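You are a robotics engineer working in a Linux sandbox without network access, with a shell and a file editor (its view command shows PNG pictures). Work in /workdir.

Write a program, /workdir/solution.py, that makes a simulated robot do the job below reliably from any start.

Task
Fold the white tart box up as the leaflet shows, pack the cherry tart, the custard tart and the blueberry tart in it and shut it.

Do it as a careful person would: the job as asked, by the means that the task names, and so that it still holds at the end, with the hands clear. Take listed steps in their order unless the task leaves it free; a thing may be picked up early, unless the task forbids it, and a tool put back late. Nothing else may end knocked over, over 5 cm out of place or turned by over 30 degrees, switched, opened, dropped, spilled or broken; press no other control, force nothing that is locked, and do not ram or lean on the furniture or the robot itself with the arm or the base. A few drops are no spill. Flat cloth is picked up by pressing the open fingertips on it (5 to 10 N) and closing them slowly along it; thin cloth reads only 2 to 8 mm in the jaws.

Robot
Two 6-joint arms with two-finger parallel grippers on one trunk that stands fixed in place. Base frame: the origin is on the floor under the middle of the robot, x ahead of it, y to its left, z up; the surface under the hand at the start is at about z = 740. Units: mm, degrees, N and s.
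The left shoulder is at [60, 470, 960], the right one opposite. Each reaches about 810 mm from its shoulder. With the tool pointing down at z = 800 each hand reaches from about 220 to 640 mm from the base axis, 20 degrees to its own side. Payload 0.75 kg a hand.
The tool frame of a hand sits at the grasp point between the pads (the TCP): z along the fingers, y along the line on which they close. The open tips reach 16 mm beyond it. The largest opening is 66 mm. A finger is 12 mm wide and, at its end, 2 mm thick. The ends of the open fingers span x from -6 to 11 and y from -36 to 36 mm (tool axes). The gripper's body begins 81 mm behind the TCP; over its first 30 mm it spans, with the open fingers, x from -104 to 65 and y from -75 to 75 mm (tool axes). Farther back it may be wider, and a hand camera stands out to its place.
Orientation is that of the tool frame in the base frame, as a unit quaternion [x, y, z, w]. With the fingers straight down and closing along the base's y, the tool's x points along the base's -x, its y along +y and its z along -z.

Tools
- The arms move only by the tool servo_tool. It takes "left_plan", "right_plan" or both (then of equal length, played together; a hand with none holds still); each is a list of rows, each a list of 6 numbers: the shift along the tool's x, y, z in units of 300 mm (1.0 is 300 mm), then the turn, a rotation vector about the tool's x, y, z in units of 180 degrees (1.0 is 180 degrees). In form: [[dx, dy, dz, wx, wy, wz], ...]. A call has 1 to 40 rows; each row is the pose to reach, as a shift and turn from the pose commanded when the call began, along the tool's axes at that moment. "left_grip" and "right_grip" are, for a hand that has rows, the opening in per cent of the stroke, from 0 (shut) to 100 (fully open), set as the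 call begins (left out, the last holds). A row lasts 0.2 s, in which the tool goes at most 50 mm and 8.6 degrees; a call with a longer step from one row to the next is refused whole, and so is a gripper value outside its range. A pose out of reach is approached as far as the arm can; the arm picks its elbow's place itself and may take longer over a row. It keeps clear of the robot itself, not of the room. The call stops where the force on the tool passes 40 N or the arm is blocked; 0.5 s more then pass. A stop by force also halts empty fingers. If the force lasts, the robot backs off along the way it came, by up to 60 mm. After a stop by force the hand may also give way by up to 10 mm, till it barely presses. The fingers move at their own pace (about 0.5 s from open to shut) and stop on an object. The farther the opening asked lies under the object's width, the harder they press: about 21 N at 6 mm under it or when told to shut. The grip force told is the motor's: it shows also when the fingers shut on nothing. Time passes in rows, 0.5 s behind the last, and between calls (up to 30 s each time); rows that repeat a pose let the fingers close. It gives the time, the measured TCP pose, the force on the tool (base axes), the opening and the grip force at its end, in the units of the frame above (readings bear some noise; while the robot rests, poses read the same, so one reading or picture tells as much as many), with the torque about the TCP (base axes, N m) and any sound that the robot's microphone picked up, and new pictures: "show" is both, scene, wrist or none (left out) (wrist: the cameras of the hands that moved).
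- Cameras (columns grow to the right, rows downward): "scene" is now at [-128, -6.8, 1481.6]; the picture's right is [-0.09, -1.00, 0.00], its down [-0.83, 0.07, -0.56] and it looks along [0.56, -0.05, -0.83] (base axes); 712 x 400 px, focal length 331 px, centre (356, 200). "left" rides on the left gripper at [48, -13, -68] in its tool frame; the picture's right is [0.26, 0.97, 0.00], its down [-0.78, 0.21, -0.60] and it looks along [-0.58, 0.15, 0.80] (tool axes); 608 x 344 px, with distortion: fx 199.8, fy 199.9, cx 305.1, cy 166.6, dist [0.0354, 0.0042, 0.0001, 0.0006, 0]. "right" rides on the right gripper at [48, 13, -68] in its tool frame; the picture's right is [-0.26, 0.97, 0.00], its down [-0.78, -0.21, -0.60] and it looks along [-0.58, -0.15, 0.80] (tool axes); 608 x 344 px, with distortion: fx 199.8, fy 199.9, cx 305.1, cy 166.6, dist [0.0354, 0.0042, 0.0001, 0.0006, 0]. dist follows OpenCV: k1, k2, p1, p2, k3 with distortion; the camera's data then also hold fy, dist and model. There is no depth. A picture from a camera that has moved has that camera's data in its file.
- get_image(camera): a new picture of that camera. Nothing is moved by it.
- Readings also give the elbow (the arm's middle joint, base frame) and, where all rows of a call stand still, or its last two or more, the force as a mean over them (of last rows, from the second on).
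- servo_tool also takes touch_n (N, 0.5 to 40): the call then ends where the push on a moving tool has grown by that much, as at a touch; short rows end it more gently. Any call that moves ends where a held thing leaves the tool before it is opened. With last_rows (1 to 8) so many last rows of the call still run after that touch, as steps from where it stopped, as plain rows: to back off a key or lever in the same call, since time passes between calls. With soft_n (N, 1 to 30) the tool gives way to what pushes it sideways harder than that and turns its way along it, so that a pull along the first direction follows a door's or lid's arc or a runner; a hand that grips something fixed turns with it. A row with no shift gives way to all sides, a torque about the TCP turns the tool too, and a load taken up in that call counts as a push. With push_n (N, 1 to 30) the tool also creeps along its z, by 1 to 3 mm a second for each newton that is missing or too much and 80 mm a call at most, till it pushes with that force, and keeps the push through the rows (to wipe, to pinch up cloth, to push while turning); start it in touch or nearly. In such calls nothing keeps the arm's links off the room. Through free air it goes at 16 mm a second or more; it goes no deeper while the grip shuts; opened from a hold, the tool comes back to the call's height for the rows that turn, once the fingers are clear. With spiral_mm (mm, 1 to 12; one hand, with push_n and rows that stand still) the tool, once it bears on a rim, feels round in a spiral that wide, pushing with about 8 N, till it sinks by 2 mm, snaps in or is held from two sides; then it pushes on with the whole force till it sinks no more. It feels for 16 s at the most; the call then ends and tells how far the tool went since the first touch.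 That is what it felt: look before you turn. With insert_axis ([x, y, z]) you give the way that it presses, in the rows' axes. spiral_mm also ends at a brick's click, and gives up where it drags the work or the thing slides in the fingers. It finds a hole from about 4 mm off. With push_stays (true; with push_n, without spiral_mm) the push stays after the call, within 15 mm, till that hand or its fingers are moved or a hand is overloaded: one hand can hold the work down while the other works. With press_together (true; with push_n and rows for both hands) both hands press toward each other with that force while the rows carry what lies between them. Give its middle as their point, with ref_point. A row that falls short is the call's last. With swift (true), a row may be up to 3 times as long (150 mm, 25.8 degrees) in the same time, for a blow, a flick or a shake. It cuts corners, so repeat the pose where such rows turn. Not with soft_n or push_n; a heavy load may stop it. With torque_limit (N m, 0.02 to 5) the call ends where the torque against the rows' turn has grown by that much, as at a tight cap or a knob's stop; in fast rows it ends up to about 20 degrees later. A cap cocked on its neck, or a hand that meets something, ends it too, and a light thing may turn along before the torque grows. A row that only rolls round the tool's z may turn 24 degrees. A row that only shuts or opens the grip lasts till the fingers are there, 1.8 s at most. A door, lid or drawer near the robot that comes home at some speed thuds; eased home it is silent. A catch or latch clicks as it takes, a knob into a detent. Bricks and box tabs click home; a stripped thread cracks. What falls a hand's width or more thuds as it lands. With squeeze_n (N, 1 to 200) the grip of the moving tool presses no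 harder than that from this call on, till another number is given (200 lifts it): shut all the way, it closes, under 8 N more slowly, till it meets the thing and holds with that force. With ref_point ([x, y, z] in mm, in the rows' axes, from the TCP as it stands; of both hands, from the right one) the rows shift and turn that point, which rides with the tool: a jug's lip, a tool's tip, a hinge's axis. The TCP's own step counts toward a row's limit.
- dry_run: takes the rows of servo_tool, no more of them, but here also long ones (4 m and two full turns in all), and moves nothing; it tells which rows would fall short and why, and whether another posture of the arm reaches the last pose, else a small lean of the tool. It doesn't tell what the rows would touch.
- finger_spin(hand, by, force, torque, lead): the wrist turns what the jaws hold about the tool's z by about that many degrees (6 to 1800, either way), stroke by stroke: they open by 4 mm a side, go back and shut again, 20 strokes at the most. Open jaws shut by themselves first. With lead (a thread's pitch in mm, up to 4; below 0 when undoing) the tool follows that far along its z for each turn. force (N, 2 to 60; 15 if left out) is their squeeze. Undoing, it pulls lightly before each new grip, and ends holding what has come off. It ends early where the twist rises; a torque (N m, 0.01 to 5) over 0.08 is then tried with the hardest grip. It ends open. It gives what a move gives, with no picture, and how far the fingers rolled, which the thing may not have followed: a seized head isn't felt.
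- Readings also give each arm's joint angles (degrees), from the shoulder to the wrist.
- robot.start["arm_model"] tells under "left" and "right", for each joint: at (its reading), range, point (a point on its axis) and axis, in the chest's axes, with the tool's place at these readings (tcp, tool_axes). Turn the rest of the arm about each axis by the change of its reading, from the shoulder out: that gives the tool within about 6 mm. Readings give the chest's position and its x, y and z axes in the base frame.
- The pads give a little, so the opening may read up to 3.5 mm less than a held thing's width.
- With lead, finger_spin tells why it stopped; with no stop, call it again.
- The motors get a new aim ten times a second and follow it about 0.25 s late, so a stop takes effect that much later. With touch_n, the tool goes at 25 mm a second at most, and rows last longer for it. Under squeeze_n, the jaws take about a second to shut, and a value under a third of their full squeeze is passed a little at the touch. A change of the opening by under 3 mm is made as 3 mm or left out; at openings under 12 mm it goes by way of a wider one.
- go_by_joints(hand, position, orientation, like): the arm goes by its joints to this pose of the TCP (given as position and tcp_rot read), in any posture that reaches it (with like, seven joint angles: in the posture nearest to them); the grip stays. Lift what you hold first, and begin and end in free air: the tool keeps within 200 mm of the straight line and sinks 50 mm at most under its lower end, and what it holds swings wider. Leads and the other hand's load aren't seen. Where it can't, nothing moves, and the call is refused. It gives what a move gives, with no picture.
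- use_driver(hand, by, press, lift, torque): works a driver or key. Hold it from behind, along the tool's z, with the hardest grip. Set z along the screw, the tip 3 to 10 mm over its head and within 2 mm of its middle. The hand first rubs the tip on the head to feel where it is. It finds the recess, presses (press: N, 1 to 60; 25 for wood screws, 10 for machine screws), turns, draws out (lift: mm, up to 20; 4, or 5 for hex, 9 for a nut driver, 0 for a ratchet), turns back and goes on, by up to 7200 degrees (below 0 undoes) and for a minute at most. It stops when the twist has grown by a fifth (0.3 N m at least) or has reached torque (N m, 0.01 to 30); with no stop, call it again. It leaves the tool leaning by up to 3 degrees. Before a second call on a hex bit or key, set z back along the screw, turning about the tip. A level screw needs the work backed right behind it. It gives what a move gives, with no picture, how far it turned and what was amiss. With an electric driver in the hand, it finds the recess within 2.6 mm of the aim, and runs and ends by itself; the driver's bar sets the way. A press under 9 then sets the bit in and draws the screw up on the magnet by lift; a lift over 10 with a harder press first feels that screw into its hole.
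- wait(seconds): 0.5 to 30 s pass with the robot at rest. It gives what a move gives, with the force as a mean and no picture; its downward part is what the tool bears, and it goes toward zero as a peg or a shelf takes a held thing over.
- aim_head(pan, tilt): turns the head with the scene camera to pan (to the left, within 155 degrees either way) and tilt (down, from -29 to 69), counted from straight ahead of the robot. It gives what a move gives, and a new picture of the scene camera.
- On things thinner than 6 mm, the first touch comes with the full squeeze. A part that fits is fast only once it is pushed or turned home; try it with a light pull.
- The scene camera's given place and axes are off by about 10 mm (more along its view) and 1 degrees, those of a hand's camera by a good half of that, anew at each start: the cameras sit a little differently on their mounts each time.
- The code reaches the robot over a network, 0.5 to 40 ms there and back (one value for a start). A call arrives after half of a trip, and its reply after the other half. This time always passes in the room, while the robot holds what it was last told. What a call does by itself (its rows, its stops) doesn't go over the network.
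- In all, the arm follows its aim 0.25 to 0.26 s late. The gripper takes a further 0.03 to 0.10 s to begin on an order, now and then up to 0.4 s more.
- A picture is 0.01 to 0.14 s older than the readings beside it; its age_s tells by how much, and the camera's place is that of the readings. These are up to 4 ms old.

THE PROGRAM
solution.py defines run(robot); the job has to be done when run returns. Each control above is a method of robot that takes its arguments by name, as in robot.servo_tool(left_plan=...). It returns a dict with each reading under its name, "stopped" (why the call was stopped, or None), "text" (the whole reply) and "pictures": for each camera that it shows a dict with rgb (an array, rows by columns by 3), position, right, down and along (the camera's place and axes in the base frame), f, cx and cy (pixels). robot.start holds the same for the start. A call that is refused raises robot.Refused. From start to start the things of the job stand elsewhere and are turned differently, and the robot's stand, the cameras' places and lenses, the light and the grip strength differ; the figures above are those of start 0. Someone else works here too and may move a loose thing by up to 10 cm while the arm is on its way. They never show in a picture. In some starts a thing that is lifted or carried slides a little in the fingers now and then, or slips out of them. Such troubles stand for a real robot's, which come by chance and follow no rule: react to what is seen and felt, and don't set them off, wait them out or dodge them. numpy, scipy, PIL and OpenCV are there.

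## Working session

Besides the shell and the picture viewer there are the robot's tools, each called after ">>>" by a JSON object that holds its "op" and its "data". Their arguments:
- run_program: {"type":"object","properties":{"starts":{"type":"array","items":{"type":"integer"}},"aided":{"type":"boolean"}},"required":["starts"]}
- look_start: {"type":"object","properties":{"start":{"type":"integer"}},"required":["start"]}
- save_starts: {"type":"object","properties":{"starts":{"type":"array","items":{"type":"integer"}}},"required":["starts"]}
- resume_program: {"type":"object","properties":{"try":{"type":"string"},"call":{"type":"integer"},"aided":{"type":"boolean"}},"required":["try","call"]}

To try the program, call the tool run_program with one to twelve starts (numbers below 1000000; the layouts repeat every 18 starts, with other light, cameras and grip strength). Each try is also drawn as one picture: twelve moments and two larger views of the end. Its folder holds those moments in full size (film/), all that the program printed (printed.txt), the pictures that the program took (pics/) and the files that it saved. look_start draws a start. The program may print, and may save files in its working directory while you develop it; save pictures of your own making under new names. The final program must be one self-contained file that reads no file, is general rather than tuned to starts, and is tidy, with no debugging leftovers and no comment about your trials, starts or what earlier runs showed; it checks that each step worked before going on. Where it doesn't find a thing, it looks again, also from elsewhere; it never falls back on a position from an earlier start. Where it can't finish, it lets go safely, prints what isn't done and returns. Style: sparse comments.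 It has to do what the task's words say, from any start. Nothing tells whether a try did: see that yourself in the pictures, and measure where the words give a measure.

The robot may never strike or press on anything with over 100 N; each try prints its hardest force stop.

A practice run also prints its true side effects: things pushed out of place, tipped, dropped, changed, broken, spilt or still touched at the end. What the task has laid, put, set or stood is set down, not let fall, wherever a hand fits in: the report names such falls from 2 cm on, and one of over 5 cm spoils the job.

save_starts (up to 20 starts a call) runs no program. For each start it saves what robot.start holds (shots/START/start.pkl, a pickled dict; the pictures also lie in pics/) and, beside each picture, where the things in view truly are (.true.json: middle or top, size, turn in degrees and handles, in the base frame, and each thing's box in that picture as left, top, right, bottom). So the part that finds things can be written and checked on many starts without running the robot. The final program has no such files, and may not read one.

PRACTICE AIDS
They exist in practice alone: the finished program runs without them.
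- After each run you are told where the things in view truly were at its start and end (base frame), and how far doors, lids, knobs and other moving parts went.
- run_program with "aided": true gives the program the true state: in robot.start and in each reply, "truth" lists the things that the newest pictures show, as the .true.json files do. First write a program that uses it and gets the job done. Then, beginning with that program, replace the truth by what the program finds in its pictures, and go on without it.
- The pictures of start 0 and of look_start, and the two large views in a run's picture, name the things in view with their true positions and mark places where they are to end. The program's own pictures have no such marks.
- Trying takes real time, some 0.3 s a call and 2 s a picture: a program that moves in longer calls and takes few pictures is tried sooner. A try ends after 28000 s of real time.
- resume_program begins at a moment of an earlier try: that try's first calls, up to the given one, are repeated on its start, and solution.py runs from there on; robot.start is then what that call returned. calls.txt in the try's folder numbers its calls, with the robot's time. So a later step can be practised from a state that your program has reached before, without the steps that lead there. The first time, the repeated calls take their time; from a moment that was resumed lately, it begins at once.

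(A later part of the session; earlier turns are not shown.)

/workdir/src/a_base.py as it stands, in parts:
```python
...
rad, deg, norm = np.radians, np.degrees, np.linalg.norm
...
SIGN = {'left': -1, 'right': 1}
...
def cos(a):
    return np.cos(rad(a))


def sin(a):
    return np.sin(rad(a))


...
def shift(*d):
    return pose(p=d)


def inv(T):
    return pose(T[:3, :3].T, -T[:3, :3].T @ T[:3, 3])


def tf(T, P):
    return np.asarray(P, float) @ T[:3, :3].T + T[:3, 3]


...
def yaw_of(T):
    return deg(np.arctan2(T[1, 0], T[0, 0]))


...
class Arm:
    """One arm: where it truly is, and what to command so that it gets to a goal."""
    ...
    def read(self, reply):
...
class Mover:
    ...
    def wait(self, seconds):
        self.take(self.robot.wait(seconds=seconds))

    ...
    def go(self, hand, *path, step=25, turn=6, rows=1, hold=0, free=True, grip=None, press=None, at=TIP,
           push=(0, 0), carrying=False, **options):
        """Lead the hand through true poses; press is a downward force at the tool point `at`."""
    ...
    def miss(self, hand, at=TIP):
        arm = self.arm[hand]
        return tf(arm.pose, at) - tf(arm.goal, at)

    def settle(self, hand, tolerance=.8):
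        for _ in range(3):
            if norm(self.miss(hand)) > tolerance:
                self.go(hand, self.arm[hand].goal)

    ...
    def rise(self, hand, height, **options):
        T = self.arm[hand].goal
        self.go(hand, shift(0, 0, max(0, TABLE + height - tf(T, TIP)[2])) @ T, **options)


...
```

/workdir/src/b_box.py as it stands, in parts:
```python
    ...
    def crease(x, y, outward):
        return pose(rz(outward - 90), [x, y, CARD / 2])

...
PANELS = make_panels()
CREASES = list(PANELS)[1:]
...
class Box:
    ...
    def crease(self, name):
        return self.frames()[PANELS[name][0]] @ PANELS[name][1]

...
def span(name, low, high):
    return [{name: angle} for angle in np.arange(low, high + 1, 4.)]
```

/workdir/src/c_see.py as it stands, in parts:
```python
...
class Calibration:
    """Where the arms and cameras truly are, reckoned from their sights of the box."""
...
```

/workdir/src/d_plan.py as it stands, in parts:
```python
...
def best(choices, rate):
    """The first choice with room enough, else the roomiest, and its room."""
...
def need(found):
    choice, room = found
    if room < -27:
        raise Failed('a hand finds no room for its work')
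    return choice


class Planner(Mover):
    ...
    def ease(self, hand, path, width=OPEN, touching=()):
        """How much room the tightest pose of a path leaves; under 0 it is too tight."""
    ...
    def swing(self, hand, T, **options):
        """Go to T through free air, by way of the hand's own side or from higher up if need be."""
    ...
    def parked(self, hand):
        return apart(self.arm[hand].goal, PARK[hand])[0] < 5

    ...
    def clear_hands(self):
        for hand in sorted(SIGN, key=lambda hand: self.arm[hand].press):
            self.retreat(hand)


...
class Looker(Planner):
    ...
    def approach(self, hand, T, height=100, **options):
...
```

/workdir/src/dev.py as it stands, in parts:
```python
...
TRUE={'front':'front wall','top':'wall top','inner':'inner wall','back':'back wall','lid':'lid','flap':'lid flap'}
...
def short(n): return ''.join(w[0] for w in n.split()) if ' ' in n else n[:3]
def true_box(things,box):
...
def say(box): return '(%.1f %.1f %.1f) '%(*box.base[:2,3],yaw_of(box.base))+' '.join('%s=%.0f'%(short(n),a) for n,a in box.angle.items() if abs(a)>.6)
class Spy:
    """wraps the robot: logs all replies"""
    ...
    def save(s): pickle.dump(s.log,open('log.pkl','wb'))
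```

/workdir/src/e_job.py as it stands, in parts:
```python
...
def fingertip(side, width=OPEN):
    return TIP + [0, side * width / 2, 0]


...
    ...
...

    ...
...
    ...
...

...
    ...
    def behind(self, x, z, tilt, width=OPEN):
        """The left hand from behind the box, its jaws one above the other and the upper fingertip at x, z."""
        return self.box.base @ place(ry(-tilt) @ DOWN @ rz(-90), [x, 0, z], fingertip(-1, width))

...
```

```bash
                if apart(start, self.box.base, (0, 0, 0))[0] < 15 and len(calibration.sights) > before + 3:
                    break
                del calibration.sights[before:], calibration.places[-1]
            else:
                raise Failed('the %s camera does not make out the box' % hand)
            calibration.solve()
            self.box.base = flat_pose(*calibration.places[-1])
        for hand, arm in self.arm.items():
            arm.goal = arm.pose
            self.go(hand, PARK[hand])
        if len(calibration.places) == len(SIGN):
            self.room = Room()
        self.room.add(self.look()[0], self.box)

    def follow(self, start, views, guesses):
        box, cameras = Box(start, self.box.angle), [view.camera for view in views]
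        fit(box, views, np.r_[10, 10, 3, box.slack() / 20], (5, 3))
        for some in guesses:
            scan(box, views, some)
        loose = [any(name in some[0] for some in guesses) for name in CREASES]
        share = fit(box, views, np.r_[10, 10, 3, np.where(loose, 5, box.slack())], (3, 2, 2))[1]
        for view, camera in zip(views, cameras):
            view.camera = camera
        return share, box

    def look(self, *guesses):
        """Bring the model of the box up to date. Each argument lists the states that some creases may be in."""
        for attempt in range(3):
            near = [hand for hand, arm in self.arm.items() if not (self.parked(hand) or arm.press)]
            views = [self.view(name) for name in ['scene'] + near]
            found = [self.follow(self.box.base, views, guesses)]
            if found[0][0] < .55:
                found.append(self.follow(search(self.box, views[0], 150, range(-40, 41, 4)), views, guesses))
            share, box = max(found, key=lambda fitted: fitted[0])
            if share > .4:
                self.box.base, self.box.angle = box.base, box.angle
                return views
            self.clear_hands()
            for T in self.viewpoints('right', attempt):
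                self.swing('right', T)
        raise Failed('the box is lost from sight')

    def approach(self, hand, T, height=100, **options):
        """Hover over a pose in the box's frame and look again; gives that pose in the room."""
        start = self.box.base
        self.hover(hand, start @ T, height, squeeze_n=200, **options)
        above = self.arm[hand].goal
        self.look()
        if apart(start @ T, self.box.base @ T)[0] > 10 or self.arm[hand].goal is not above:
            raise Failed('the box has moved')
        return self.box.base @ T

    def spot_tarts(self, view, grid=Grid((500, 0), 540, 2.5)):
        found = {}
        for _, centre, colour in find_tarts(view, grid):
            if self.room.support(centre) > -45 and self.room.gap([*centre, TABLE]) > 0:
                found.setdefault(kind_of(colour), centre)
        return found

    def find_tarts(self):
        """Look where the tarts are, and search for those whose place isn't known."""
        self.clear_hands()
        self.tarts.update(self.spot_tarts(self.view('scene')))
        for hand in SIGN:
            if len(self.tarts) < len(TARTS):
                for _ in self.tour(hand, 5):
                    self.tarts = {**self.spot_tarts(self.view(hand)), **self.tarts}
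        if len(self.tarts) < len(TARTS):
            raise Failed('the %s tart is not found' % ' and the '.join(set(TARTS) - set(self.tarts)))
E
cat > src/e_job.py <<'E'


# ---------------------------------------------------------------- moving the tarts and the box

PAD = TIP - [0, 0, 8]
SPOTS = [-38, -26, 0], [32, -26, 0], [0, 28, 0]
BENCH, FRONT_BENCH = (435, 20, -82), (395, -30, -80)
PLACES = [(x, y, yaw) for x in range(395, 456, 20) for y in (-45, -30, -15, 0, 20, 40, 60, 80)
          for yaw in (-88, -82, -76, -70)]
RUN_UP = np.array([[200, -25, 0], [345, -25, 0], [345, 25, 0], [200, 25, 0]])  # where the right hand comes in low


class Carrier(Looker):
    def see_to(self, what, done, action, guesses=(), tries=5):
        """Repeat an action until a look shows that it has worked."""
        for attempt in range(tries):
            if done():
                return
            try:
                action(attempt)
            except Failed as trouble:
                print('%s: %s' % (what, trouble))
                self.clear_hands()
            self.look(*guesses)
        if not done():
            raise Failed('could not ' + what)

    def grasps(self, hand, kind, centre, floor):
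        """For each slant and spin of the hand, its best pose for a tart at a place, and the room that it has."""
        toward = deg(np.arctan2(*(shoulder(hand)[:2] - centre)[::-1]))
        return {(slant, spin): best([flat_pose(*centre, toward + turn) @ place(ry(slant) @ DOWN @ rz(spin), [0, 0, floor + 13], PAD)
                                     for turn in sorted(range(-90, 91, 15), key=abs)],
                                    lambda T: self.ease(hand, [shift(0, 0, 68) @ T, T], OPEN - 3, [kind]))
                for slant in (8, 16, 24, 33, 42) for spin in (180, 0)}

    def ways(self, kind, start):
        """A function that gives, for a goal, the hand and its two poses to take a tart there, and their room."""
        picks = {hand: self.grasps(hand, kind, start, 0) for hand in ('right', 'left')}

        def way(goal, floor=0):
            found = [(None, -999)]
            for hand in [hand for hand in picks if max(room for _, room in picks[hand].values()) > -27]:
                puts = self.grasps(hand, kind, goal, floor)
                found += [((hand, pick, put), min(0, first, second) - (a + b + 4 * abs(a - b)) / 12)
                          for (a, spin), (pick, first) in picks[hand].items()
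                          for (b, same), (put, second) in puts.items() if spin == same and abs(a - b) < 11]
            return max(found, key=lambda way: way[1])
        return way

    def carry(self, kind, hand, pick, put):
        """Take a tart softly by its sides and set it down."""
        arm, start, base = self.arm[hand], tf(pick, PAD)[:2], self.box.base
        self.hover(hand, pick, 75, grip=OPEN, squeeze_n=200)
        del self.tarts[kind]
        centre = self.spot_tarts(self.view(hand), Grid(start, 110, 1.5)).get(kind, np.full(2, np.inf))
        if norm(centre - start) < 150:
            self.tarts[kind] = centre
        if norm(centre - start) > 12:
            raise Failed('the %s tart has moved' % kind)
        pick = shift(*centre - start, 0) @ pick
        self.go(hand, shift(0, 0, 26) @ pick)
        self.settle(hand)
        self.go(hand, pick, step=8)
        self.go(hand, pick, grip=0, squeeze_n=3, hold=8)
        del self.tarts[kind]
        passing = np.linspace(tf(pick, PAD), tf(put, PAD), 40)
        things = self.things(())
        height = 70 if norm(things[:, None, :2] - passing[:, :2], axis=2).min() < 45 else 30
        try:
            self.check_held(hand, kind)
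            self.hover(hand, put, height, carrying=True)
            if tf(put, PAD)[2] > TABLE + 14:
                self.box.base = self.follow(base, [self.view('scene')], ())[1].base
                if apart(base, self.box.base, (0, 0, 0))[0] > 8:
                    raise Failed('the box has moved')
            self.check_held(hand, kind)
        except Failed:
            if 30 < arm.width < 57:
                self.hover(hand, pick, height)
                self.set_down(hand, kind, pick)
            raise
        self.set_down(hand, kind, put)

    def check_held(self, hand, kind):
        if not 30 < self.arm[hand].width < 57:
            raise Failed('the %s tart is not in the fingers' % kind)

    def set_down(self, hand, kind, T):
        self.go(hand, shift(0, 0, 24) @ T, carrying=True)
        self.settle(hand)
        self.go(hand, T, step=8, carrying=True)
        self.go(hand, T, grip=OPEN - 3, squeeze_n=200, hold=2)
        self.tarts[kind] = tf(T, PAD)[:2]
        self.rise(hand, 90)

    def clearance(self, boxes):
        """How far each cell of the table is from the ground that some boxes and the work on them take up."""
        grid = self.room.grid
        return grid.distance(grid.paint(sum([box.corners() + [tf(box.base, RUN_UP)] * int(box.angle['front'] < 80)
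                                             for box in boxes], [])))

    def free_spots(self, kind, clearance):
        """Places on the table for a tart, the nearest first."""
        grid, start = self.room.grid, self.tarts[kind]
        free = (clearance > 52) & (self.room.edge > 40) & (self.room.obstacle > 70) & (grid.points[..., 0] > 285)
        free &= np.min([norm(grid.points - shoulder(hand)[:2], axis=2) for hand in SIGN], 0) < 660
        for other in set(self.tarts) - {kind}:
            free &= norm(grid.points - self.tarts[other], axis=2) > 66
        spots = grid.points[::2, ::2][free[::2, ::2]]
        while len(spots):
            spot = spots[norm(spots - start, axis=1).argmin()]
            spots = spots[norm(spots - spot, axis=1) > 25]
            yield spot

    def packed(self, kind):
        return kind in self.tarts and abs(tf(inv(self.box.base), [*self.tarts[kind], TABLE])[:2]).max() < 58

    def clear_way(self, route):
        """Set aside the tarts that lie in the way of the box."""
        boxes = [Box(base, self.box.angle) for base in route]
        now = self.clearance(boxes)
        later = [Box(flat_pose(*bench), {**self.box.angle, 'far side': 90, 'far front ear': -36, 'far back ear': -36})
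                 for bench in (BENCH, FRONT_BENCH)]
        for _ in range(8):
            blocking = [kind for kind, centre in self.tarts.items()
                        if self.room.grid.read(now, centre) < 42 and not self.packed(kind)]
            if not blocking:
                return
            kind = min(blocking, key=lambda kind: self.tarts[kind][1])
            self.clear_hands()
            way = self.ways(kind, self.tarts[kind])
            spots = [spot for clearance in (self.clearance(boxes + later), now)
                     for spot in islice(self.free_spots(kind, clearance), 12)]
            try:
                self.carry(kind, *way(need(best(spots, lambda spot: way(spot)[1] + 8)))[0])
            except Failed as trouble:
                print('set the %s tart aside: %s' % (kind, trouble))
            self.find_tarts()
        raise Failed('the tarts are in the way')

    def pack(self, kind):
        self.find_tarts()
        others = [centre for other, centre in self.tarts.items() if other != kind]
        goal = best(tf(self.box.base, SPOTS)[:, :2], lambda spot: norm(others - spot, axis=1).min() - 56)[0]
        way = self.ways(kind, self.tarts[kind])
        found = way(goal, CARD)
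        if found[1] < -20:
            spots = sorted(self.free_spots(kind, self.clearance([self.box])), key=lambda spot: norm(spot - goal))
            relay, room = best(spots[:25], lambda spot: min(way(spot)[1] + 12, self.ways(kind, spot)(goal, CARD)[1] + 18))
            if room > found[1] + 18:
                found = way(relay)
        self.carry(kind, *need(found))
        self.find_tarts()

    def drag(self, route):
        """Press on the flat box with the open fingertips and draw it along."""
        hand, arm = 'left', self.arm['left']
        spots = [place(rz(spin) @ DOWN, [x, 0, CARD]) for x in (-60, 0, 50) for spin in (0, 180, 90, 270)]
        spot = need(best(spots, lambda T: self.ease(hand, [base @ T for base in route[::4]], 50)))
        T = self.approach(hand, spot, grip=50)
        self.go(hand, shift(0, 0, 6) @ T)
        self.settle(hand)
        self.go(hand, T, press=8, rows=3)
        self.go(hand, route[-1] @ spot, step=10, turn=3)
        self.insist(hand)
        arm.goal = arm.pose
        self.go(hand, shift(0, 0, 4) @ arm.goal, press=0)
        self.rise(hand, 90)

    def slide(self, route):
        """Take the box by its far side and slide it along."""
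        hand = 'left'
        side = Box(np.eye(4), self.box.angle).frames()['far side']
        grasps = [place(ry(lean) @ DOWN @ rz(spin), tf(side, [x, 108.5, CARD / 2]))
                  for lean in (0, -10, 10, -20, -30) for x in (-30, -55, 0, 30) for spin in (0, 180)]
        grasp = need(best(grasps, lambda T: min(self.ease(hand, [base @ T for base in route[::4]], 40, PANELS),
                                                self.ease(hand, [route[0] @ T], 40, ['far side']))))
        T = self.approach(hand, grasp, 90, grip=40)
        self.go(hand, T)
        self.settle(hand, 1.5)
        self.go(hand, T, grip=0, squeeze_n=16, hold=4, free=False)
        try:
            self.go(hand, *[shift(0, 0, 1.5) @ base @ grasp for base in route[1:]], step=15, turn=4)
            self.settle(hand, 2)
        finally:
            self.box.base = min(route, key=lambda base: sum(apart(base @ grasp, self.arm[hand].pose)))
        self.go(hand, route[-1] @ grasp, grip=30, hold=2, free=False)
        self.rise(hand, 90)

    def route(self, goal):
        """Poses of the box on its way to a goal, turning early or late so as to miss the leaflet."""
        start = self.box.base
        turn = wrap(yaw_of(goal) - yaw_of(start))
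        routes = [[flat_pose(*(start + (goal - start) * t)[:2, 3], yaw_of(start) + turn * t ** power)
                   for t in np.linspace(0, 1, 13)] for power in (1, 2, .6, 4)]
        return best(routes, lambda route: min(self.gap_at(base) for base in route[2:]))[0]

    def gap_at(self, base):
        return self.room.gap(Box(base, self.box.angle).rims()) - 18

    def room_at(self, base, rooms):
        """The least of the rooms that a step would have with the box elsewhere and no tarts about."""
        box, tarts, least = self.box, self.tarts, self.room.support(base[:2, 3]) - 50
        self.box, self.tarts = Box(base, box.angle), {}
        for room in rooms():
            least = min(least, room)
            if least < -40:
                break
        self.box, self.tarts = box, tarts
        return least

    def bring(self, rooms, bench=BENCH):
        """Get the box to where a step has room, and the tarts out of its way."""
        for _ in range(4):
            start, flat = self.box.base, self.box.angle['far side'] < 70
            here = self.room_at(start, rooms)
            if here > -8:
                break
            self.find_tarts()
            if flat:
                shifts = [(x, y) for x in range(-120, 121, 20) for y in range(-160, 161, 20)]
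                places = [shift(*d, 0) @ start for d in sorted(shifts, key=norm)]
            else:
                places = [flat_pose(*p) for p in sorted(PLACES, key=lambda p: norm(np.subtract(p, bench) * [1, 1, 3]))]
            goal, there = best(places, lambda base: self.gap_at(base) if self.gap_at(base) < 0 else self.room_at(base, rooms) - 4)
            if there < here + 2:
                break
            route = self.route(goal)
            self.clear_way(route)
            self.drag(route) if flat else self.slide(route)
            self.look()
        self.clear_way([self.box.base])


# ---------------------------------------------------------------- folding

def fingertip(side, width=OPEN):
    return TIP + [0, side * width / 2, 0]


class Stance:
    """Poses of a hand that rolls about its inner fingertip, which stands just behind a crease."""

    def __init__(self, box, name, along, flip, lean, inset):
        self.box, self.name, self.flip = box, name, flip
        self.foot = np.array([along, -inset, 0.])
        self.R = ry(lean) @ DOWN @ rz(90 - 90 * flip)
        self.floor = CARD

    def frame(self):
        return self.box.crease(self.name) @ shift(0, 0, -CARD / 2)

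    def at(self, width):
        return fingertip(-self.flip, width)

    def pose(self, roll, width, height=CARD):
        return self.frame() @ place(rx(roll) @ self.R, self.foot + [0, 0, height + self.floor - CARD], self.at(width))

    def settle_on(self, T, width):
        """Take the place where the fingertip has come to stand; gives the hand's roll there."""
        p = tf(inv(self.frame()) @ T, self.at(width))
        self.foot[:2], self.floor = p[:2], p[2]
        return deg(np.arcsin(self.flip * T[2, 1]))


STANDS = {'far side': (-45, -65, -15, 15, 45, 65), 'near side': (45, 65, 25, 0, -25, -50), 'far wing': (0, 30),
          'near wing': (0, -30), 'flap': (0, 30, -30), 'top': (0, -25, 25, -50, 50)}
FRONT_LOCKED = {'front': 90., 'top': 81., 'inner': 98.}
FRONT_STATES = [FRONT_LOCKED] + [{'front': a, 'top': 1.1 * a, 'inner': b} for a in range(0, 61, 6) for b in (18, 36, 54)]


class Folder(Carrier):
    def stance(self, hand, name, inset, rolls):
        """How the hand best stands astride a crease, one fingertip `inset` behind it, and the room that it has."""
        def room(stance):
            outer = tf(stance.pose(0, OPEN), fingertip(stance.flip))
            poses = [stance.pose(0, OPEN, 90)] + [stance.pose(roll, width) for roll, width in rolls]
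            return min(2 * (self.room.support(outer) - 16), self.ease(hand, poses, OPEN, (name, 'inner')))

        return best([Stance(self.box, name, along, flip, lean, inset)
                     for lean in (0, 6, -6, 12, -12) for along in STANDS[name] for flip in (1, -1)], room)

    def lifting_stance(self, hand, name):
        reach, angle = (57.7, 40) if name == 'top' else (length_of(name), 53)
        return self.stance(hand, name, min(11, 62 - reach), [(-4, OPEN), (angle / 2, 60), (angle, 60)]), reach, angle

    def stand(self, hand, stance, roll, width, force):
        self.approach(hand, inv(self.box.base) @ stance.pose(roll, width), 90, grip=width)
        self.go(hand, stance.pose(roll, width, 30), stance.pose(roll, width, 8), step=10)
        self.settle(hand)
        self.go(hand, stance.pose(roll, width, 3.5), press=force, rows=4, at=stance.at(width * .6))

    def roll_to(self, hand, stance, roll, width, brace=0, press=20, **options):
        """Roll about the pressed inner fingertip; brace takes part of the jaws' pull off that fingertip."""
        self.go(hand, stance.pose(roll, width), press=press, at=stance.at(width),
                push=-brace * stance.frame()[:2, 1], turn=4, rows=2, **options)

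    def drop_edge(self, hand, stance):
        arm = self.arm[hand]
        roll = stance.settle_on(arm.pose, arm.width)
        widths = np.linspace(arm.width, OPEN, 2 + int((OPEN - arm.width) / 9))[1:]
        self.roll_to(hand, stance, roll, arm.width, press=12)
        for roll, width in [(roll, w) for w in widths] + [(3, OPEN)]:
            self.roll_to(hand, stance, roll, width, press=10, grip=width)
        self.go(hand, stance.pose(3, OPEN, 10), press=0, rows=2)
        self.go(hand, stance.pose(0, OPEN, 80))

    def lift_edge(self, hand, name, squeeze):
        """Raise a panel off the table: one fingertip pins the card behind the crease, the other presses on the
        panel's edge from outside and lifts it as the hand rolls."""
        arm, (found, reach, angle) = self.arm[hand], self.lifting_stance(hand, name)
        stance = need(found)
        width = reach - stance.foot[1] + 4
        self.stand(hand, stance, -4, width, 14)
        level = stance.settle_on(arm.pose, arm.width)
        heights = lambda: tf(arm.pose, [fingertip(stance.flip, arm.width), stance.at(arm.width)])[:, 2]
        ground, inner = heights()
        # Shift the load to the inner fingertip until the outer one barely touches the table.
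        for level in level + np.arange(1, 8) * .45:
            self.roll_to(hand, stance, level, width)
            before, (outer, inner) = inner, heights()
            ground = min(ground, outer)
            if outer > ground + .3 and inner > before - .25:
                break
        stance.settle_on(arm.pose, arm.width)
        self.roll_to(hand, stance, level, width - 4, 2, grip=reach - 10, squeeze_n=squeeze, hold=2)
        for roll in (level + .8, angle * .35, angle * .7, angle):
            if arm.width > reach - 6:
                self.roll_to(hand, stance, roll, arm.width - (roll > 5) * 2, 4)
        self.wait(3)
        self.drop_edge(hand, stance)

    def fold_over(self, hand, name, angle, seconds):
        """Fold a raised panel: one fingertip pins the card behind the crease, the other closes on the panel and
        stands it up, and the hand rolls over with it."""
        arm, reach = self.arm[hand], length_of(name)
        last, edge = min(angle - 93, 48), reach * cos(self.box.angle[name])
        inset = min(max(12 * (angle < 130), (reach * sin(angle - 90 - last) + CARD) / cos(last)), OPEN - 6 - edge)
        stance = need(self.stance(hand, name, inset, [(0, OPEN), (last / 2, 30), (last, 12)]))
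        self.stand(hand, stance, -1, OPEN, 16)
        stance.settle_on(arm.pose, arm.width)
        roll, stuck = -1.5, False
        for _ in range(14):
            if arm.width < inset * cos(roll) + 17:
                break
            if stuck and roll >= last:
                return self.drop_edge(hand, stance)
            roll, aim = min(roll + 17 * stuck, last), arm.width - 7
            self.roll_to(hand, stance, roll, aim + 3 * stuck, 2, grip=aim, squeeze_n=12)
            stuck = arm.width > aim + 3.5 and arm.grip_force > 7
        self.roll_to(hand, stance, last, arm.width)
        if arm.width > 24:
            self.roll_to(hand, stance, last, arm.width / 2 + 4, grip=arm.width / 2 + 4)
        if angle < 130:
            self.roll_to(hand, stance, last, inset * cos(last), grip=inset * cos(last), hold=3)
        else:
            self.roll_to(hand, stance, last, 3 + inset / 5, grip=0, squeeze_n=200 if 'side' in name else 14, hold=3)
        if seconds:
            self.wait(seconds)
        self.roll_to(hand, stance, last, arm.width, press=9)
        for roll, width in ((last, arm.width + 9), (last / 2, inset + 14), (0, inset + 22)):
            self.roll_to(hand, stance, roll, width, press=9, grip=width)
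        self.go(hand, stance.pose(0, width, 10), press=0, rows=2)
        self.go(hand, stance.pose(0, width + 16, 24), stance.pose(0, width + 16, 80), grip=width + 16)
        self.box.angle.update({ear: -36. for ear in CREASES if PANELS[ear][0] == name})

    def crease(self, name, angle, seconds, enough):
        """Fold a flat panel so far that it stays up."""
        def action(attempt):
            self.bring(lambda: [self.lifting_stance('left', name)[0][1]])
            if self.box.angle[name] < 20:
                self.lift_edge('left', name, 11 + min(attempt, 3) if self.box.angle[name] < 4 else 7.5)
            else:
                self.fold_over('left', name, angle, seconds)

        guesses = [span(name, 0, 108)] + [span(ear, -52, 0) for ear in CREASES if PANELS[ear][0] == name]
        self.see_to('fold the ' + name, lambda: self.box.angle[name] > enough, action, guesses, 9)

    def raise_inner(self):
        """Make the inner wall stand off the table, so that a finger gets under it."""
        def action(attempt):
            self.bring(lambda: [self.lifting_stance('right', 'top')[0][1]])
            self.lift_edge('right', 'top', 11 + min(attempt, 3) if raised() < 4 else 7.5)

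        raised = lambda: sum(self.box.angle[name] for name in FRONT_LOCKED)
        self.clear_hands()
        self.see_to('raise the inner wall', lambda: raised() > 14, action, [span('inner', 0, 40)], 7)
        self.clear_hands()

    def holding(self, hand, x, slant, z=CARD):
        return place(ry(SIGN[hand] * slant) @ DOWN @ rz(180 * (hand == 'left')), [x, 0, z + 2])

    def hold_rooms(self, hand, x, slant, z=CARD):
        T = self.box.base @ self.holding(hand, x, slant, z)
        yield 2 * (self.room.support(tf(T, TIP)) - 18)
        yield self.ease(hand, [shift(0, 0, 60) @ T, T], 0, PANELS)

    def hold(self, hand, x, slant, z=CARD, width=0):
        """Pin the box to the table with the fingertips, the hand leaning away along it."""
        if not self.arm[hand].press:
            self.retreat(OTHER[hand])
            T = self.approach(hand, self.holding(hand, x, slant, z), grip=width)
            self.go(hand, shift(0, 0, 5) @ T)
            self.settle(hand, 1.5)
            self.go(hand, T, press=15, rows=4)

    def ear_held(self, name, grasp, angle):
        box, side = self.box, PANELS[name][0]
        upright = box.crease(side) @ pose(rx(90)) @ inv(PANELS[side][1]) @ PANELS[name][1]
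        return blend(box.crease(name), upright, min(1, abs(angle - box.angle[name]) / 30)) @ pose(rx(angle)) @ grasp

    def ear_grasp(self, hand, name):
        up = np.sign(self.box.crease(name)[2, 0])
        grasps = [place(rz(-up * slant) @ ry(-90 * up) @ rz(spin), [up * 11, 40 - slant / 8, 0])
                  for slant in (10, 20, 0, 30, -10, -20) for spin in (90, -90)]

        def room(grasp):
            poses = [self.ear_held(name, grasp, a) for a in np.linspace(self.box.angle[name], 150, 7)]
            return self.ease(hand, [shift(0, 0, 55) @ poses[0]] + poses, 20, (name, PANELS[name][0]))

        return best(grasps, room)

    def twist_ear(self, hand, name):
        """Take an ear by its faces and twist it round its upright crease."""
        grasp = need(self.ear_grasp(hand, name))
        held = lambda *angles: [self.ear_held(name, grasp, a) for a in angles]
        self.approach(hand, inv(self.box.base) @ held(self.box.angle[name])[0], 90, grip=36)
        now = self.box.angle[name]
        self.go(hand, *held(now), step=15)
        self.settle(hand, 1.5)
        self.go(hand, *held(now), grip=0, squeeze_n=18, hold=4, free=False)
        self.go(hand, *held(*np.linspace(now, 150, 20)[1:]), free=False)
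        self.wait(4)
        self.go(hand, *held(*np.linspace(150, 88, 8)[1:]), free=False)
        self.go(hand, *held(88), grip=24, hold=2, free=False)
        self.rise(hand, 90)

    def fold_ears(self, end):
        hand, holder, bench = ('right', (-50, 30), FRONT_BENCH) if end == 'front' else ('left', (86, 30, 55), BENCH)
        ears = ['far %s ear' % end, 'near %s ear' % end]

        def rooms():
            yield from self.hold_rooms(OTHER[hand], *holder)
            yield from (self.ear_grasp(hand, ear)[1] + 6 for ear in ears if self.box.angle[ear] < 78)

        def action(ear):
            self.bring(rooms, bench)
            self.hold(OTHER[hand], *holder, width=50 * (end == 'back'))
            self.twist_ear(hand, ear)

        for ear in ears:
            self.see_to('fold the ' + ear, lambda: self.box.angle[ear] > 78, lambda _: action(ear), [span(ear, -52, 108)])
        self.clear_hands()

    def at_front(self, turn, finger, x, z, slant, width=0):
        """The right hand with its jaws along the box; finger 1 is the one ahead, -1 the one behind."""
        return self.box.base @ place(ry(slant) @ DOWN @ rz(turn), [x, 0, z], fingertip(-finger * np.sign(turn), width))

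    def curling_turn(self):
        return best((90, -90), lambda turn: self.ease('right', [
            self.at_front(turn, 1, 215, 4, 45), self.at_front(turn, -1, 91, 41, 0, 40),
            self.at_front(turn, -1, 91, 2, 0, 30)], 30, PANELS))

    def curl_front(self):
        """Curl the front wall up and the inner wall over and down, and press its tabs home."""
        hand, turn, clicks = 'right', need(self.curling_turn()), self.clicks
        lead, trail = partial(self.at_front, turn, 1), partial(self.at_front, turn, -1)
        if self.box.angle['front'] < 15:
            self.go(hand, self.approach(hand, inv(self.box.base) @ lead(216, 3.5, 45), grip=0), step=15)
            self.settle(hand)
            self.go(hand, lead(191, 3.5, 45), step=6, free=False)
            self.go(hand, lead(187, 17, 45), lead(182, 30, 45), lead(171, 47, 45), step=6, free=False)
        else:
            self.go(hand, self.approach(hand, inv(self.box.base) @ lead(185, 47, 45), 130, grip=0), step=15)
        self.go(hand, lead(150, 65, 45), lead(120, 75, 45), lead(108, 75, 45), step=6, free=False)
        self.go(hand, lead(108, 75, 45, 28), grip=28, rows=2, free=False)
        for x, z in ((86, 72), (76, 70), (70, 64), (67, 56), (78, 56), (78, 50)):
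            self.go(hand, lead(x, z, 45, 28), step=5, free=False)
        self.go(hand, trail(95, 33, 22, 38), grip=38, turn=4, free=False)
        for x, z, width in ((94, 25, 42), (93, 15, 35), (92, 8, 30), (92, 2, 30), (92, 3, 23), (92, 3, 16), (92, 4, 10)):
            self.go(hand, trail(x, z, 0, width), grip=width, turn=4, rows=3, free=False)
        self.go(hand, trail(91, 5, 0, 9), grip=0, rows=3, hold=3, free=False)
        for force in (8, 14, 20, 26):
            if self.clicks == clicks:
                self.go(hand, trail(91, 2, 0, 9), press=force, rows=3, hold=2)
        self.go(hand, trail(91, 5, 0, 9), press=0, rows=3, free=False)
        self.go(hand, trail(95, 6, 0, 20), grip=20, rows=3, free=False)
        self.go(hand, trail(95, 90, 0, 20), free=False)
        self.box.angle.update(FRONT_LOCKED)

    def lock_front(self):
        def rooms():
            yield self.room.support(tf(self.box.base, [92, 0, 0])) - 33
            yield from self.hold_rooms('left', -50, 30)
            yield self.curling_turn()[1]

        def action(_):
            if self.box.angle['front'] < 15 and self.box.angle['inner'] < 12:
                self.raise_inner()
            self.bring(rooms)
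            self.hold('left', -50, 30)
            self.curl_front()

        self.see_to('lock the front wall', lambda: self.box.angle['inner'] > 85, action, [FRONT_STATES])
        self.clear_hands()


# ---------------------------------------------------------------- the lid

class Job(Folder):
    def wing_held(self, side, lean, slip, angle):
        """The left hand on a wing while the lid is swung up about the back wall's crease."""
        hinge = self.box.crease('back')
        turn = lambda a: hinge @ pose(rx(a)) @ inv(hinge) @ self.box.base
        wing = Box(np.eye(4), {**self.box.angle, 'back': 0}).frames()['far wing' if side > 0 else 'near wing']
        p = tf(turn(angle), tf(wing, [-204, 104 * side, CARD / 2]))
        return place(turn(angle - slip * angle / 55)[:3, :3] @ ry(-lean) @ DOWN @ rz(180), p)

    def wing_grasp(self):
        return best([(side, lean, slip) for lean, slip in ((35, 0), (35, 12), (25, 20)) for side in (1, -1)],
                    lambda way: self.ease('left', [self.wing_held(*way, a) for a in (0, 18, 36, 55)], 30, PANELS))

    def lift_lid(self):
        hand, way = 'left', need(self.wing_grasp())
        held = lambda *angles: [self.wing_held(*way, a) for a in angles]
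        now = self.box.angle['back']
        self.go(hand, self.approach(hand, inv(self.box.base) @ held(now)[0], grip=30), step=15)
        self.settle(hand, 1.5)
        self.go(hand, *held(now), grip=0, squeeze_n=14, hold=3)
        self.go(hand, *held(*np.linspace(now, 55, 13)[1:]), free=False)
        self.wait(3)
        self.go(hand, *held(*np.linspace(55, 27, 6)[1:]), free=False)
        self.go(hand, *held(27), grip=26, hold=2, free=False)
        self.go(hand, self.arm[hand].goal @ shift(0, 0, -50))
        self.rise(hand, 150)

    def behind(self, x, z, tilt, width=OPEN):
        """The left hand from behind the box, its jaws one above the other and the upper fingertip at x, z."""
        return self.box.base @ place(ry(-tilt) @ DOWN @ rz(-90), [x, 0, z], fingertip(-1, width))

    def under_lid(self, radius, angle, tilt, width=OPEN):
        """The same with the fingertip under the lid, which is in line with the back wall."""
        x, z = -89 - radius * cos(angle) - 3 * sin(angle), 1.5 + radius * sin(angle) - 3 * cos(angle)
        return self.behind(x, z, tilt, width)

    def raise_back(self):
        hand, under, now = 'left', self.under_lid, self.box.angle['back']
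        self.go(hand, self.approach(hand, inv(self.box.base) @ under(255, now - 5, 60, 0), 150 + 2 * now, grip=0))
        self.settle(hand, 2)
        self.go(hand, under(203, now - 5, 60, 0), under(203, max(now, 30), 60, 0), under(203, 45, 65, 0), step=12)
        self.go(hand, under(195, 60, 70), grip=OPEN, step=12)
        self.go(hand, under(100, 66, 70), step=12)
        self.go(hand, under(92, 80, 70), under(92, 95, 70), step=6)
        self.wait(4)
        self.go(hand, *[under(100, a, 72) for a in (80, 65, 55)], under(135, 42, 75), step=10)
        self.go(hand, under(150, 36, 75), self.behind(-300, 110, 75), step=12)
        self.box.angle['back'] = 42.

    def lid_rooms(self):
        yield from self.hold_rooms('right', 80, 45, 60)
        yield self.ease('left', [self.under_lid(255, 13, 60, 0), self.under_lid(195, 60, 70), self.behind(-300, 110, 75),
                                 self.under_lid(92, 95, 70)], OPEN, PANELS)
        if self.box.angle['back'] < 14:
            yield self.wing_grasp()[1]

    def open_lid(self):
        def action(_):
            self.bring(self.lid_rooms)
            self.hold('right', 30, 15)
            self.lift_lid() if self.box.angle['back'] < 14 else self.raise_back()

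        self.clear_hands()
        self.see_to('raise the back wall', lambda: self.box.angle['back'] > 35, action, [span('back', 0, 56)], 6)
        self.clear_hands()

    def do(self):
        for hand in SIGN:
            self.anchor(hand)
        for hand in SIGN:
            self.park(hand)
        self.find_blank()
        self.survey(8)
        self.find_tarts()
        self.crease('far side', 154, 5, 84)
        self.crease('near side', 154, 5, 84)
        self.survey(6)
        self.raise_inner()
        self.fold_ears('front')
        self.lock_front()
        self.fold_ears('back')
        for wing in ('far wing', 'near wing'):
            self.crease(wing, 154, 5, 88)
        self.crease('flap', 120, 0, 50)
        self.open_lid()
        for kind in TARTS:
            self.see_to('pack the %s tart' % kind, lambda: self.packed(kind), lambda _: self.pack(kind), tries=6)
        self.shut()
E
sed -i '1i from functools import partial\nfrom itertools import islice\n' src/a_base.py; head -8 src/a_base.py
```

```text
from functools import partial
from itertools import islice

import cv2
import numpy as np
from scipy.ndimage import map_coordinates
from scipy.optimize import least_squares
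from scipy.spatial.transform import Rotation
```

```bash
cd /workdir && python3 - <<'E'
def sub(f,a,b,n=1):
    s=open(f).read(); assert a in s,(f,a); open(f,'w').write(s.replace(a,b,n))
sub('src/e_job.py',"""        self.crease('near side', 154, 5, 84)
        self.survey(6)
""","""        self.bring(lambda: (self.lifting_stance(*work)[0][1] for work in (('right', 'top'), ('left', 'near side'))))
        self.survey(6)
        self.crease('near side', 154, 5, 84)
""")
sub('src/e_job.py',"""    def do(self):
""","""    def at_flap(self, turn, elevation, fold):
        \"\"\"The right hand astride the flap's crease, one fingertip on the lid and one on the flap, and its opening.\"\"\"
        lid = lambda u, v: (-89 + u * cos(elevation) - v * sin(elevation), 54.5 + u * sin(elevation) + v * cos(elevation))
        x, z = lid(168.4 + 32 * cos(fold) + 1.5 * sin(fold), 1.5 * cos(fold) - 32 * sin(fold))
        back, up = np.subtract(lid(143, 1.5), (x, z)) * [-1, 1]
        width = np.hypot(back, up)
        return self.at_front(turn, -1, x, z, max(25, deg(np.arctan2(up, back))), width), width

    def tucking_turn(self):
        return best((90, -90), lambda turn: self.ease('right', [self.at_flap(turn, *state)[0] for state in
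                                                                ((42, 60), (20, 112), (12, 108))], 50, PANELS))

    def close_lid(self):
        \"\"\"The left hand tips the lid over and backs the box; the right one tucks the flap in and presses the lid home.\"\"\"
        under, turn = partial(self.under_lid, width=54), need(self.tucking_turn())
        self.hold('right', 83, 45, 57, 40)
        self.go('left', self.approach('left', inv(self.box.base) @ self.behind(-300, 110, 75), 200, grip=54))
        self.go('left', under(150, 36, 75), under(135, 42, 75), under(100, 55, 72), under(92, 70, 70), under(92, 90, 70), step=8)
        self.go('left', *[self.behind(-92 + 54 * cos(t), 44 + 54 * sin(t), t, 54) for t in (70, 60, 50, 40)], step=3)
        self.box.angle.update(back=90., lid=58.)
        self.peek('tipped')
        self.go('right', shift(0, 0, 4) @ self.arm['right'].goal, press=0, rows=2)
        self.go('right', self.arm['right'].goal @ shift(0, 0, -30), shift(0, 0, -25) @ self.arm['right'].goal @ shift(0, 0, -90))
        self.rise('right', 190)
        self.look(span('lid', 40, 76))
        self.swing('right', self.at_flap(turn, 42, 60)[0], grip=60)
        self.settle('right', 1.5)
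        for state in ((30, 62), (25, 80), (22, 97), (21, 112), (17, 112), (12.5, 108)):
            T, width = self.at_flap(turn, *state)
            self.go('right', T, grip=width, step=5, turn=4, rows=3, free=False)
            self.peek('e%d f%d' % state)
        on_lid = lambda z: self.at_front(turn, 1, 52, z, 22, 56)
        self.go('right', on_lid(87), grip=56, turn=4, rows=4, free=False)
        self.peek('released')
        self.go('right', on_lid(62), step=4, free=False)
        self.peek('down')
        self.go('right', on_lid(56), press=10, at=fingertip(-np.sign(turn), 56), rows=4)
        self.wait(10)
        self.peek('pressed')
        self.go('left', self.arm['left'].goal @ shift(0, 0, -60), step=10)
        self.peek('left off')
        self.go('right', on_lid(62), press=0, rows=3)
        self.rise('right', 110)
        self.box.angle.update(back=89., lid=92., flap=85.)

    def shut(self):
        self.close_lid()
        self.clear_hands()
        self.look(span('lid', 40, 96))

    def do(self):
""")
E
cat > src/x1.py <<'E'

import base64, zlib
STATE=None
class Dev(Job):
    mend=True; depth=0
    def n(s): return len(s.robot.log)-1
    def truth(s,things=None):
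        b=Box(s.box.base,s.last if hasattr(s,'last') else ()); th=true_box(things or s.robot.get_image(camera='scene')['truth'],b); s.last=dict(b.angle); return b,th
    def sight(s,name):
        n=len(s.calibration.sights); super().sight(name); s.robot.log[-1]['tag']='sight'
        if len(s.calibration.sights)==n: print('  sight rejected',name,s.n())
    def view(s,name,slack=None):
        v=super().view(name,slack); e=s.robot.log[-1]; e['camera']=v.camera
        if s.box: e['box']=(s.box.base,dict(s.box.angle))
        if name=='scene': s.scene_i=s.n()
        return v
    def follow(s,start,views,guesses):
        r=super().follow(start,views,guesses); s.share=r[0]; s.robot.log[s.scene_i]['guesses']=guesses; return r
    def look(s,*g):
        v=super().look(*g); e=s.robot.log[s.scene_i]; e['tag']='look'; e['views']=len(v)
        if not e.get('truth'):
            if g: print('#',s.scene_i,say(s.box))
            return v
        b,th=s.truth(e['truth']); D=inv(b.base)@s.box.base; d=np.r_[s.box.base[:2,3]-b.base[:2,3],yaw_of(D)]; e['true']=(b.base,dict(b.angle))
        bad={n:s.box.angle[n] for n in CREASES if abs(s.box.angle[n]-b.angle[n])>4 and 'white tart box '+TRUE[n] in th}
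        jump=not hasattr(s,'d0') or abs(d-s.d0).max()>1.5; s.d0=d
        if g or bad or jump or s.share<.55: print('#',s.scene_i,'(%.0f %.0f %.0f)'%(*b.base[:2,3],yaw_of(b.base)),*['%s=%.0f'%(short(n),b.angle[n]) for n in CREASES if any(n in x[0] for x in g)],'err',d,'sh%.2f'%s.share,*['SAW %s=%.0f/%.0f'%(short(n),a,b.angle[n]) for n,a in bad.items()])
        if s.mend: s.box.angle.update({n:b.angle[n] for n,a in bad.items() if abs(a-b.angle[n])>8})
        return v
    def peek(s,tag):
        if not s.robot.start.get('truth'): return
        b,th=s.truth(); s.robot.log[-1]['tag']=tag; D=inv(s.box.base)@b.base; R=b.base[:3,:3].T
        print('   ',s.n(),tag,'d(%.0f %.0f %.1f)'%(*D[:2,3],yaw_of(D)),*['%s=%.0f'%(short(n),a) for n,a in b.angle.items() if abs(a-s.box.angle[n])>1.5],*['%s F%s m%s w%.0f/%.0f'%(h[0],(R@a.force).round(),(R@s.miss(h)).round(),a.width,a.grip_force) for h,a in s.arm.items() if not s.parked(h)])
    def find_tarts(s):
        super().find_tarts(); e=s.robot.log[s.scene_i]
        if e.get('truth'):
            T={t['name']:t for t in e['truth']}; d={k[:2]:(c-T[k+' tart']['centre'][:2]).round() for k,c in s.tarts.items() if k+' tart' in T}
            if max(norm(x) for x in d.values())>5: print('  tarts off',s.n(),d)
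    def carry(s,kind,hand,pick,put):
        print('  carry',s.n(),kind,hand,tf(pick,PAD)[:2].round(),'->',tf(put,PAD)[:2].round(),'slants',[round(deg(np.arccos(-T[2,2]))) for T in (pick,put)]); super().carry(kind,hand,pick,put)
    def set_down(s,hand,kind,T):
        if not 40<s.arm[hand].width<48: print('    w',s.arm[hand].width)
        super().set_down(hand,kind,T)
    def slide(s,r): print('  slide',s.n(),'to (%.0f %.0f %.0f)'%(*r[-1][:2,3],yaw_of(r[-1]))); super().slide(r)
    def drag(s,r): print('  drag',s.n(),'to (%.0f %.0f %.0f)'%(*r[-1][:2,3],yaw_of(r[-1]))); super().drag(r)
    def survey(s,n):
        if s.box.angle['near side']>3 or (n==8 and STATE): return
        super().survey(n); s.mark('survey')
    def find_blank(s):
        if not STATE: super().find_blank()
    def anchor(s,h):
        if not STATE: super().anchor(h)
    def bring(s,*a):
        if not (STATE and not s.depth): super().bring(*a)
    def see_to(s,what,done,*a,**k):
        if done(): return
        s.mark(what); s.depth+=1
        try: super().see_to(what,done,*a,**k)
        finally: s.depth-=1
    def shut(s): s.mark('shut'); s.depth+=1; super().shut()
    def mark(s,what):
        n=s.n()+(STATE[1] if STATE else 0); print('==',n,what,'t%.0f'%(time.time()-s.t0))
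        c=s.calibration
        s.marks[n]=zlib.compress(pickle.dumps(dict(arm={h:dict(a.__dict__) for h,a in s.arm.items()},cal=(c.head,c.mounts,c.places,c.sights),box=(s.box.base,dict(s.box.angle)),
            room=(s.room.outline,np.float16(s.room.edge),np.float16(s.room.obstacle)),tarts=dict(s.tarts))))
    def restore(s,blob):
        d=pickle.loads(zlib.decompress(base64.b64decode(blob))); c=s.calibration
        for h in SIGN: s.arm[h].__dict__.update(d['arm'][h])
        c.head,c.mounts,c.places,c.sights=d['cal']; s.box=Box(*d['box']); s.tarts=d['tarts']; s.last=dict(s.box.angle)
        s.room.outline=d['room'][0]; s.room.edge,s.room.obstacle=map(np.float32,d['room'][1:])
def run(robot):
    r=Spy(robot)
    if STATE: Calibration.__init__=lambda s,arms,start: setattr(s,'arms',arms)
    if 'left_position' not in r.start: Arm.read0,Arm.read=Arm.read,lambda s,x: s.read0(x) if 'left_position' in x else None
    j=Dev(r); r.job=j; j.t0=time.time(); j.marks={}
    if STATE: j.restore(STATE[0])
    try: script(j)
    except Failed as e: print('FAILED',e)
    finally: r.save(); pickle.dump(j.marks,open('marks.pkl','wb')); print('calls',j.n(),'real',round(time.time()-j.t0))
E
cat > src/s.py <<'E'
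def script(s): s.do()
E
cat > work/mk.sh <<'E'
cd /workdir; cat src/a_base.py src/b_box.py src/c_see.py src/d_plan.py src/e_job.py src/dev.py src/x1.py src/s.py > solution.py
if [ -n "$1" ]; then python3 -c "
import pickle,base64
print('STATE=(%r,$2)'%base64.b64encode(pickle.load(open('runs/$1/marks.pkl','rb'))[$2]))" >> solution.py; fi
python3 -m py_compile solution.py
E
bash work/mk.sh; python3 -m pyflakes solution.py 2>&1 | head; grep -n "heard\|sound" runs/05[0-6]*/printed.txt | head -3; head -c 600 runs/059_start8/calls.txt
```

```text
python3.13: No module named pyflakes
1 0.8 s go_by_joints
2 1.5 s go_by_joints
3 2.6 s servo_tool
4 6.2 s servo_tool
5 7.3 s servo_tool
6 9.1 s servo_tool
7 10.2 s aim_head
8 10.3 s get_image
9 10.8 s get_image
10 16.2 s servo_tool
11 16.2 s get_image
12 20.5 s servo_tool
13 20.6 s get_image
14 24.0 s servo_tool
15 24.0 s get_image
16 27.3 s servo_tool
17 27.3 s get_image
18 34.0 s servo_tool
19 34.0 s get_image
20 38.9 s servo_tool
21 38.9 s get_image
22 43.8 s servo_tool
23 43.9 s get_image
24 46.9 s servo_tool
25 46.9 s get_image
26 48.2 s servo_tool
27 52.9 s servo_tool
28 53.0 s get_image
29 53.8 s get_image
30 62.6 s servo_
```

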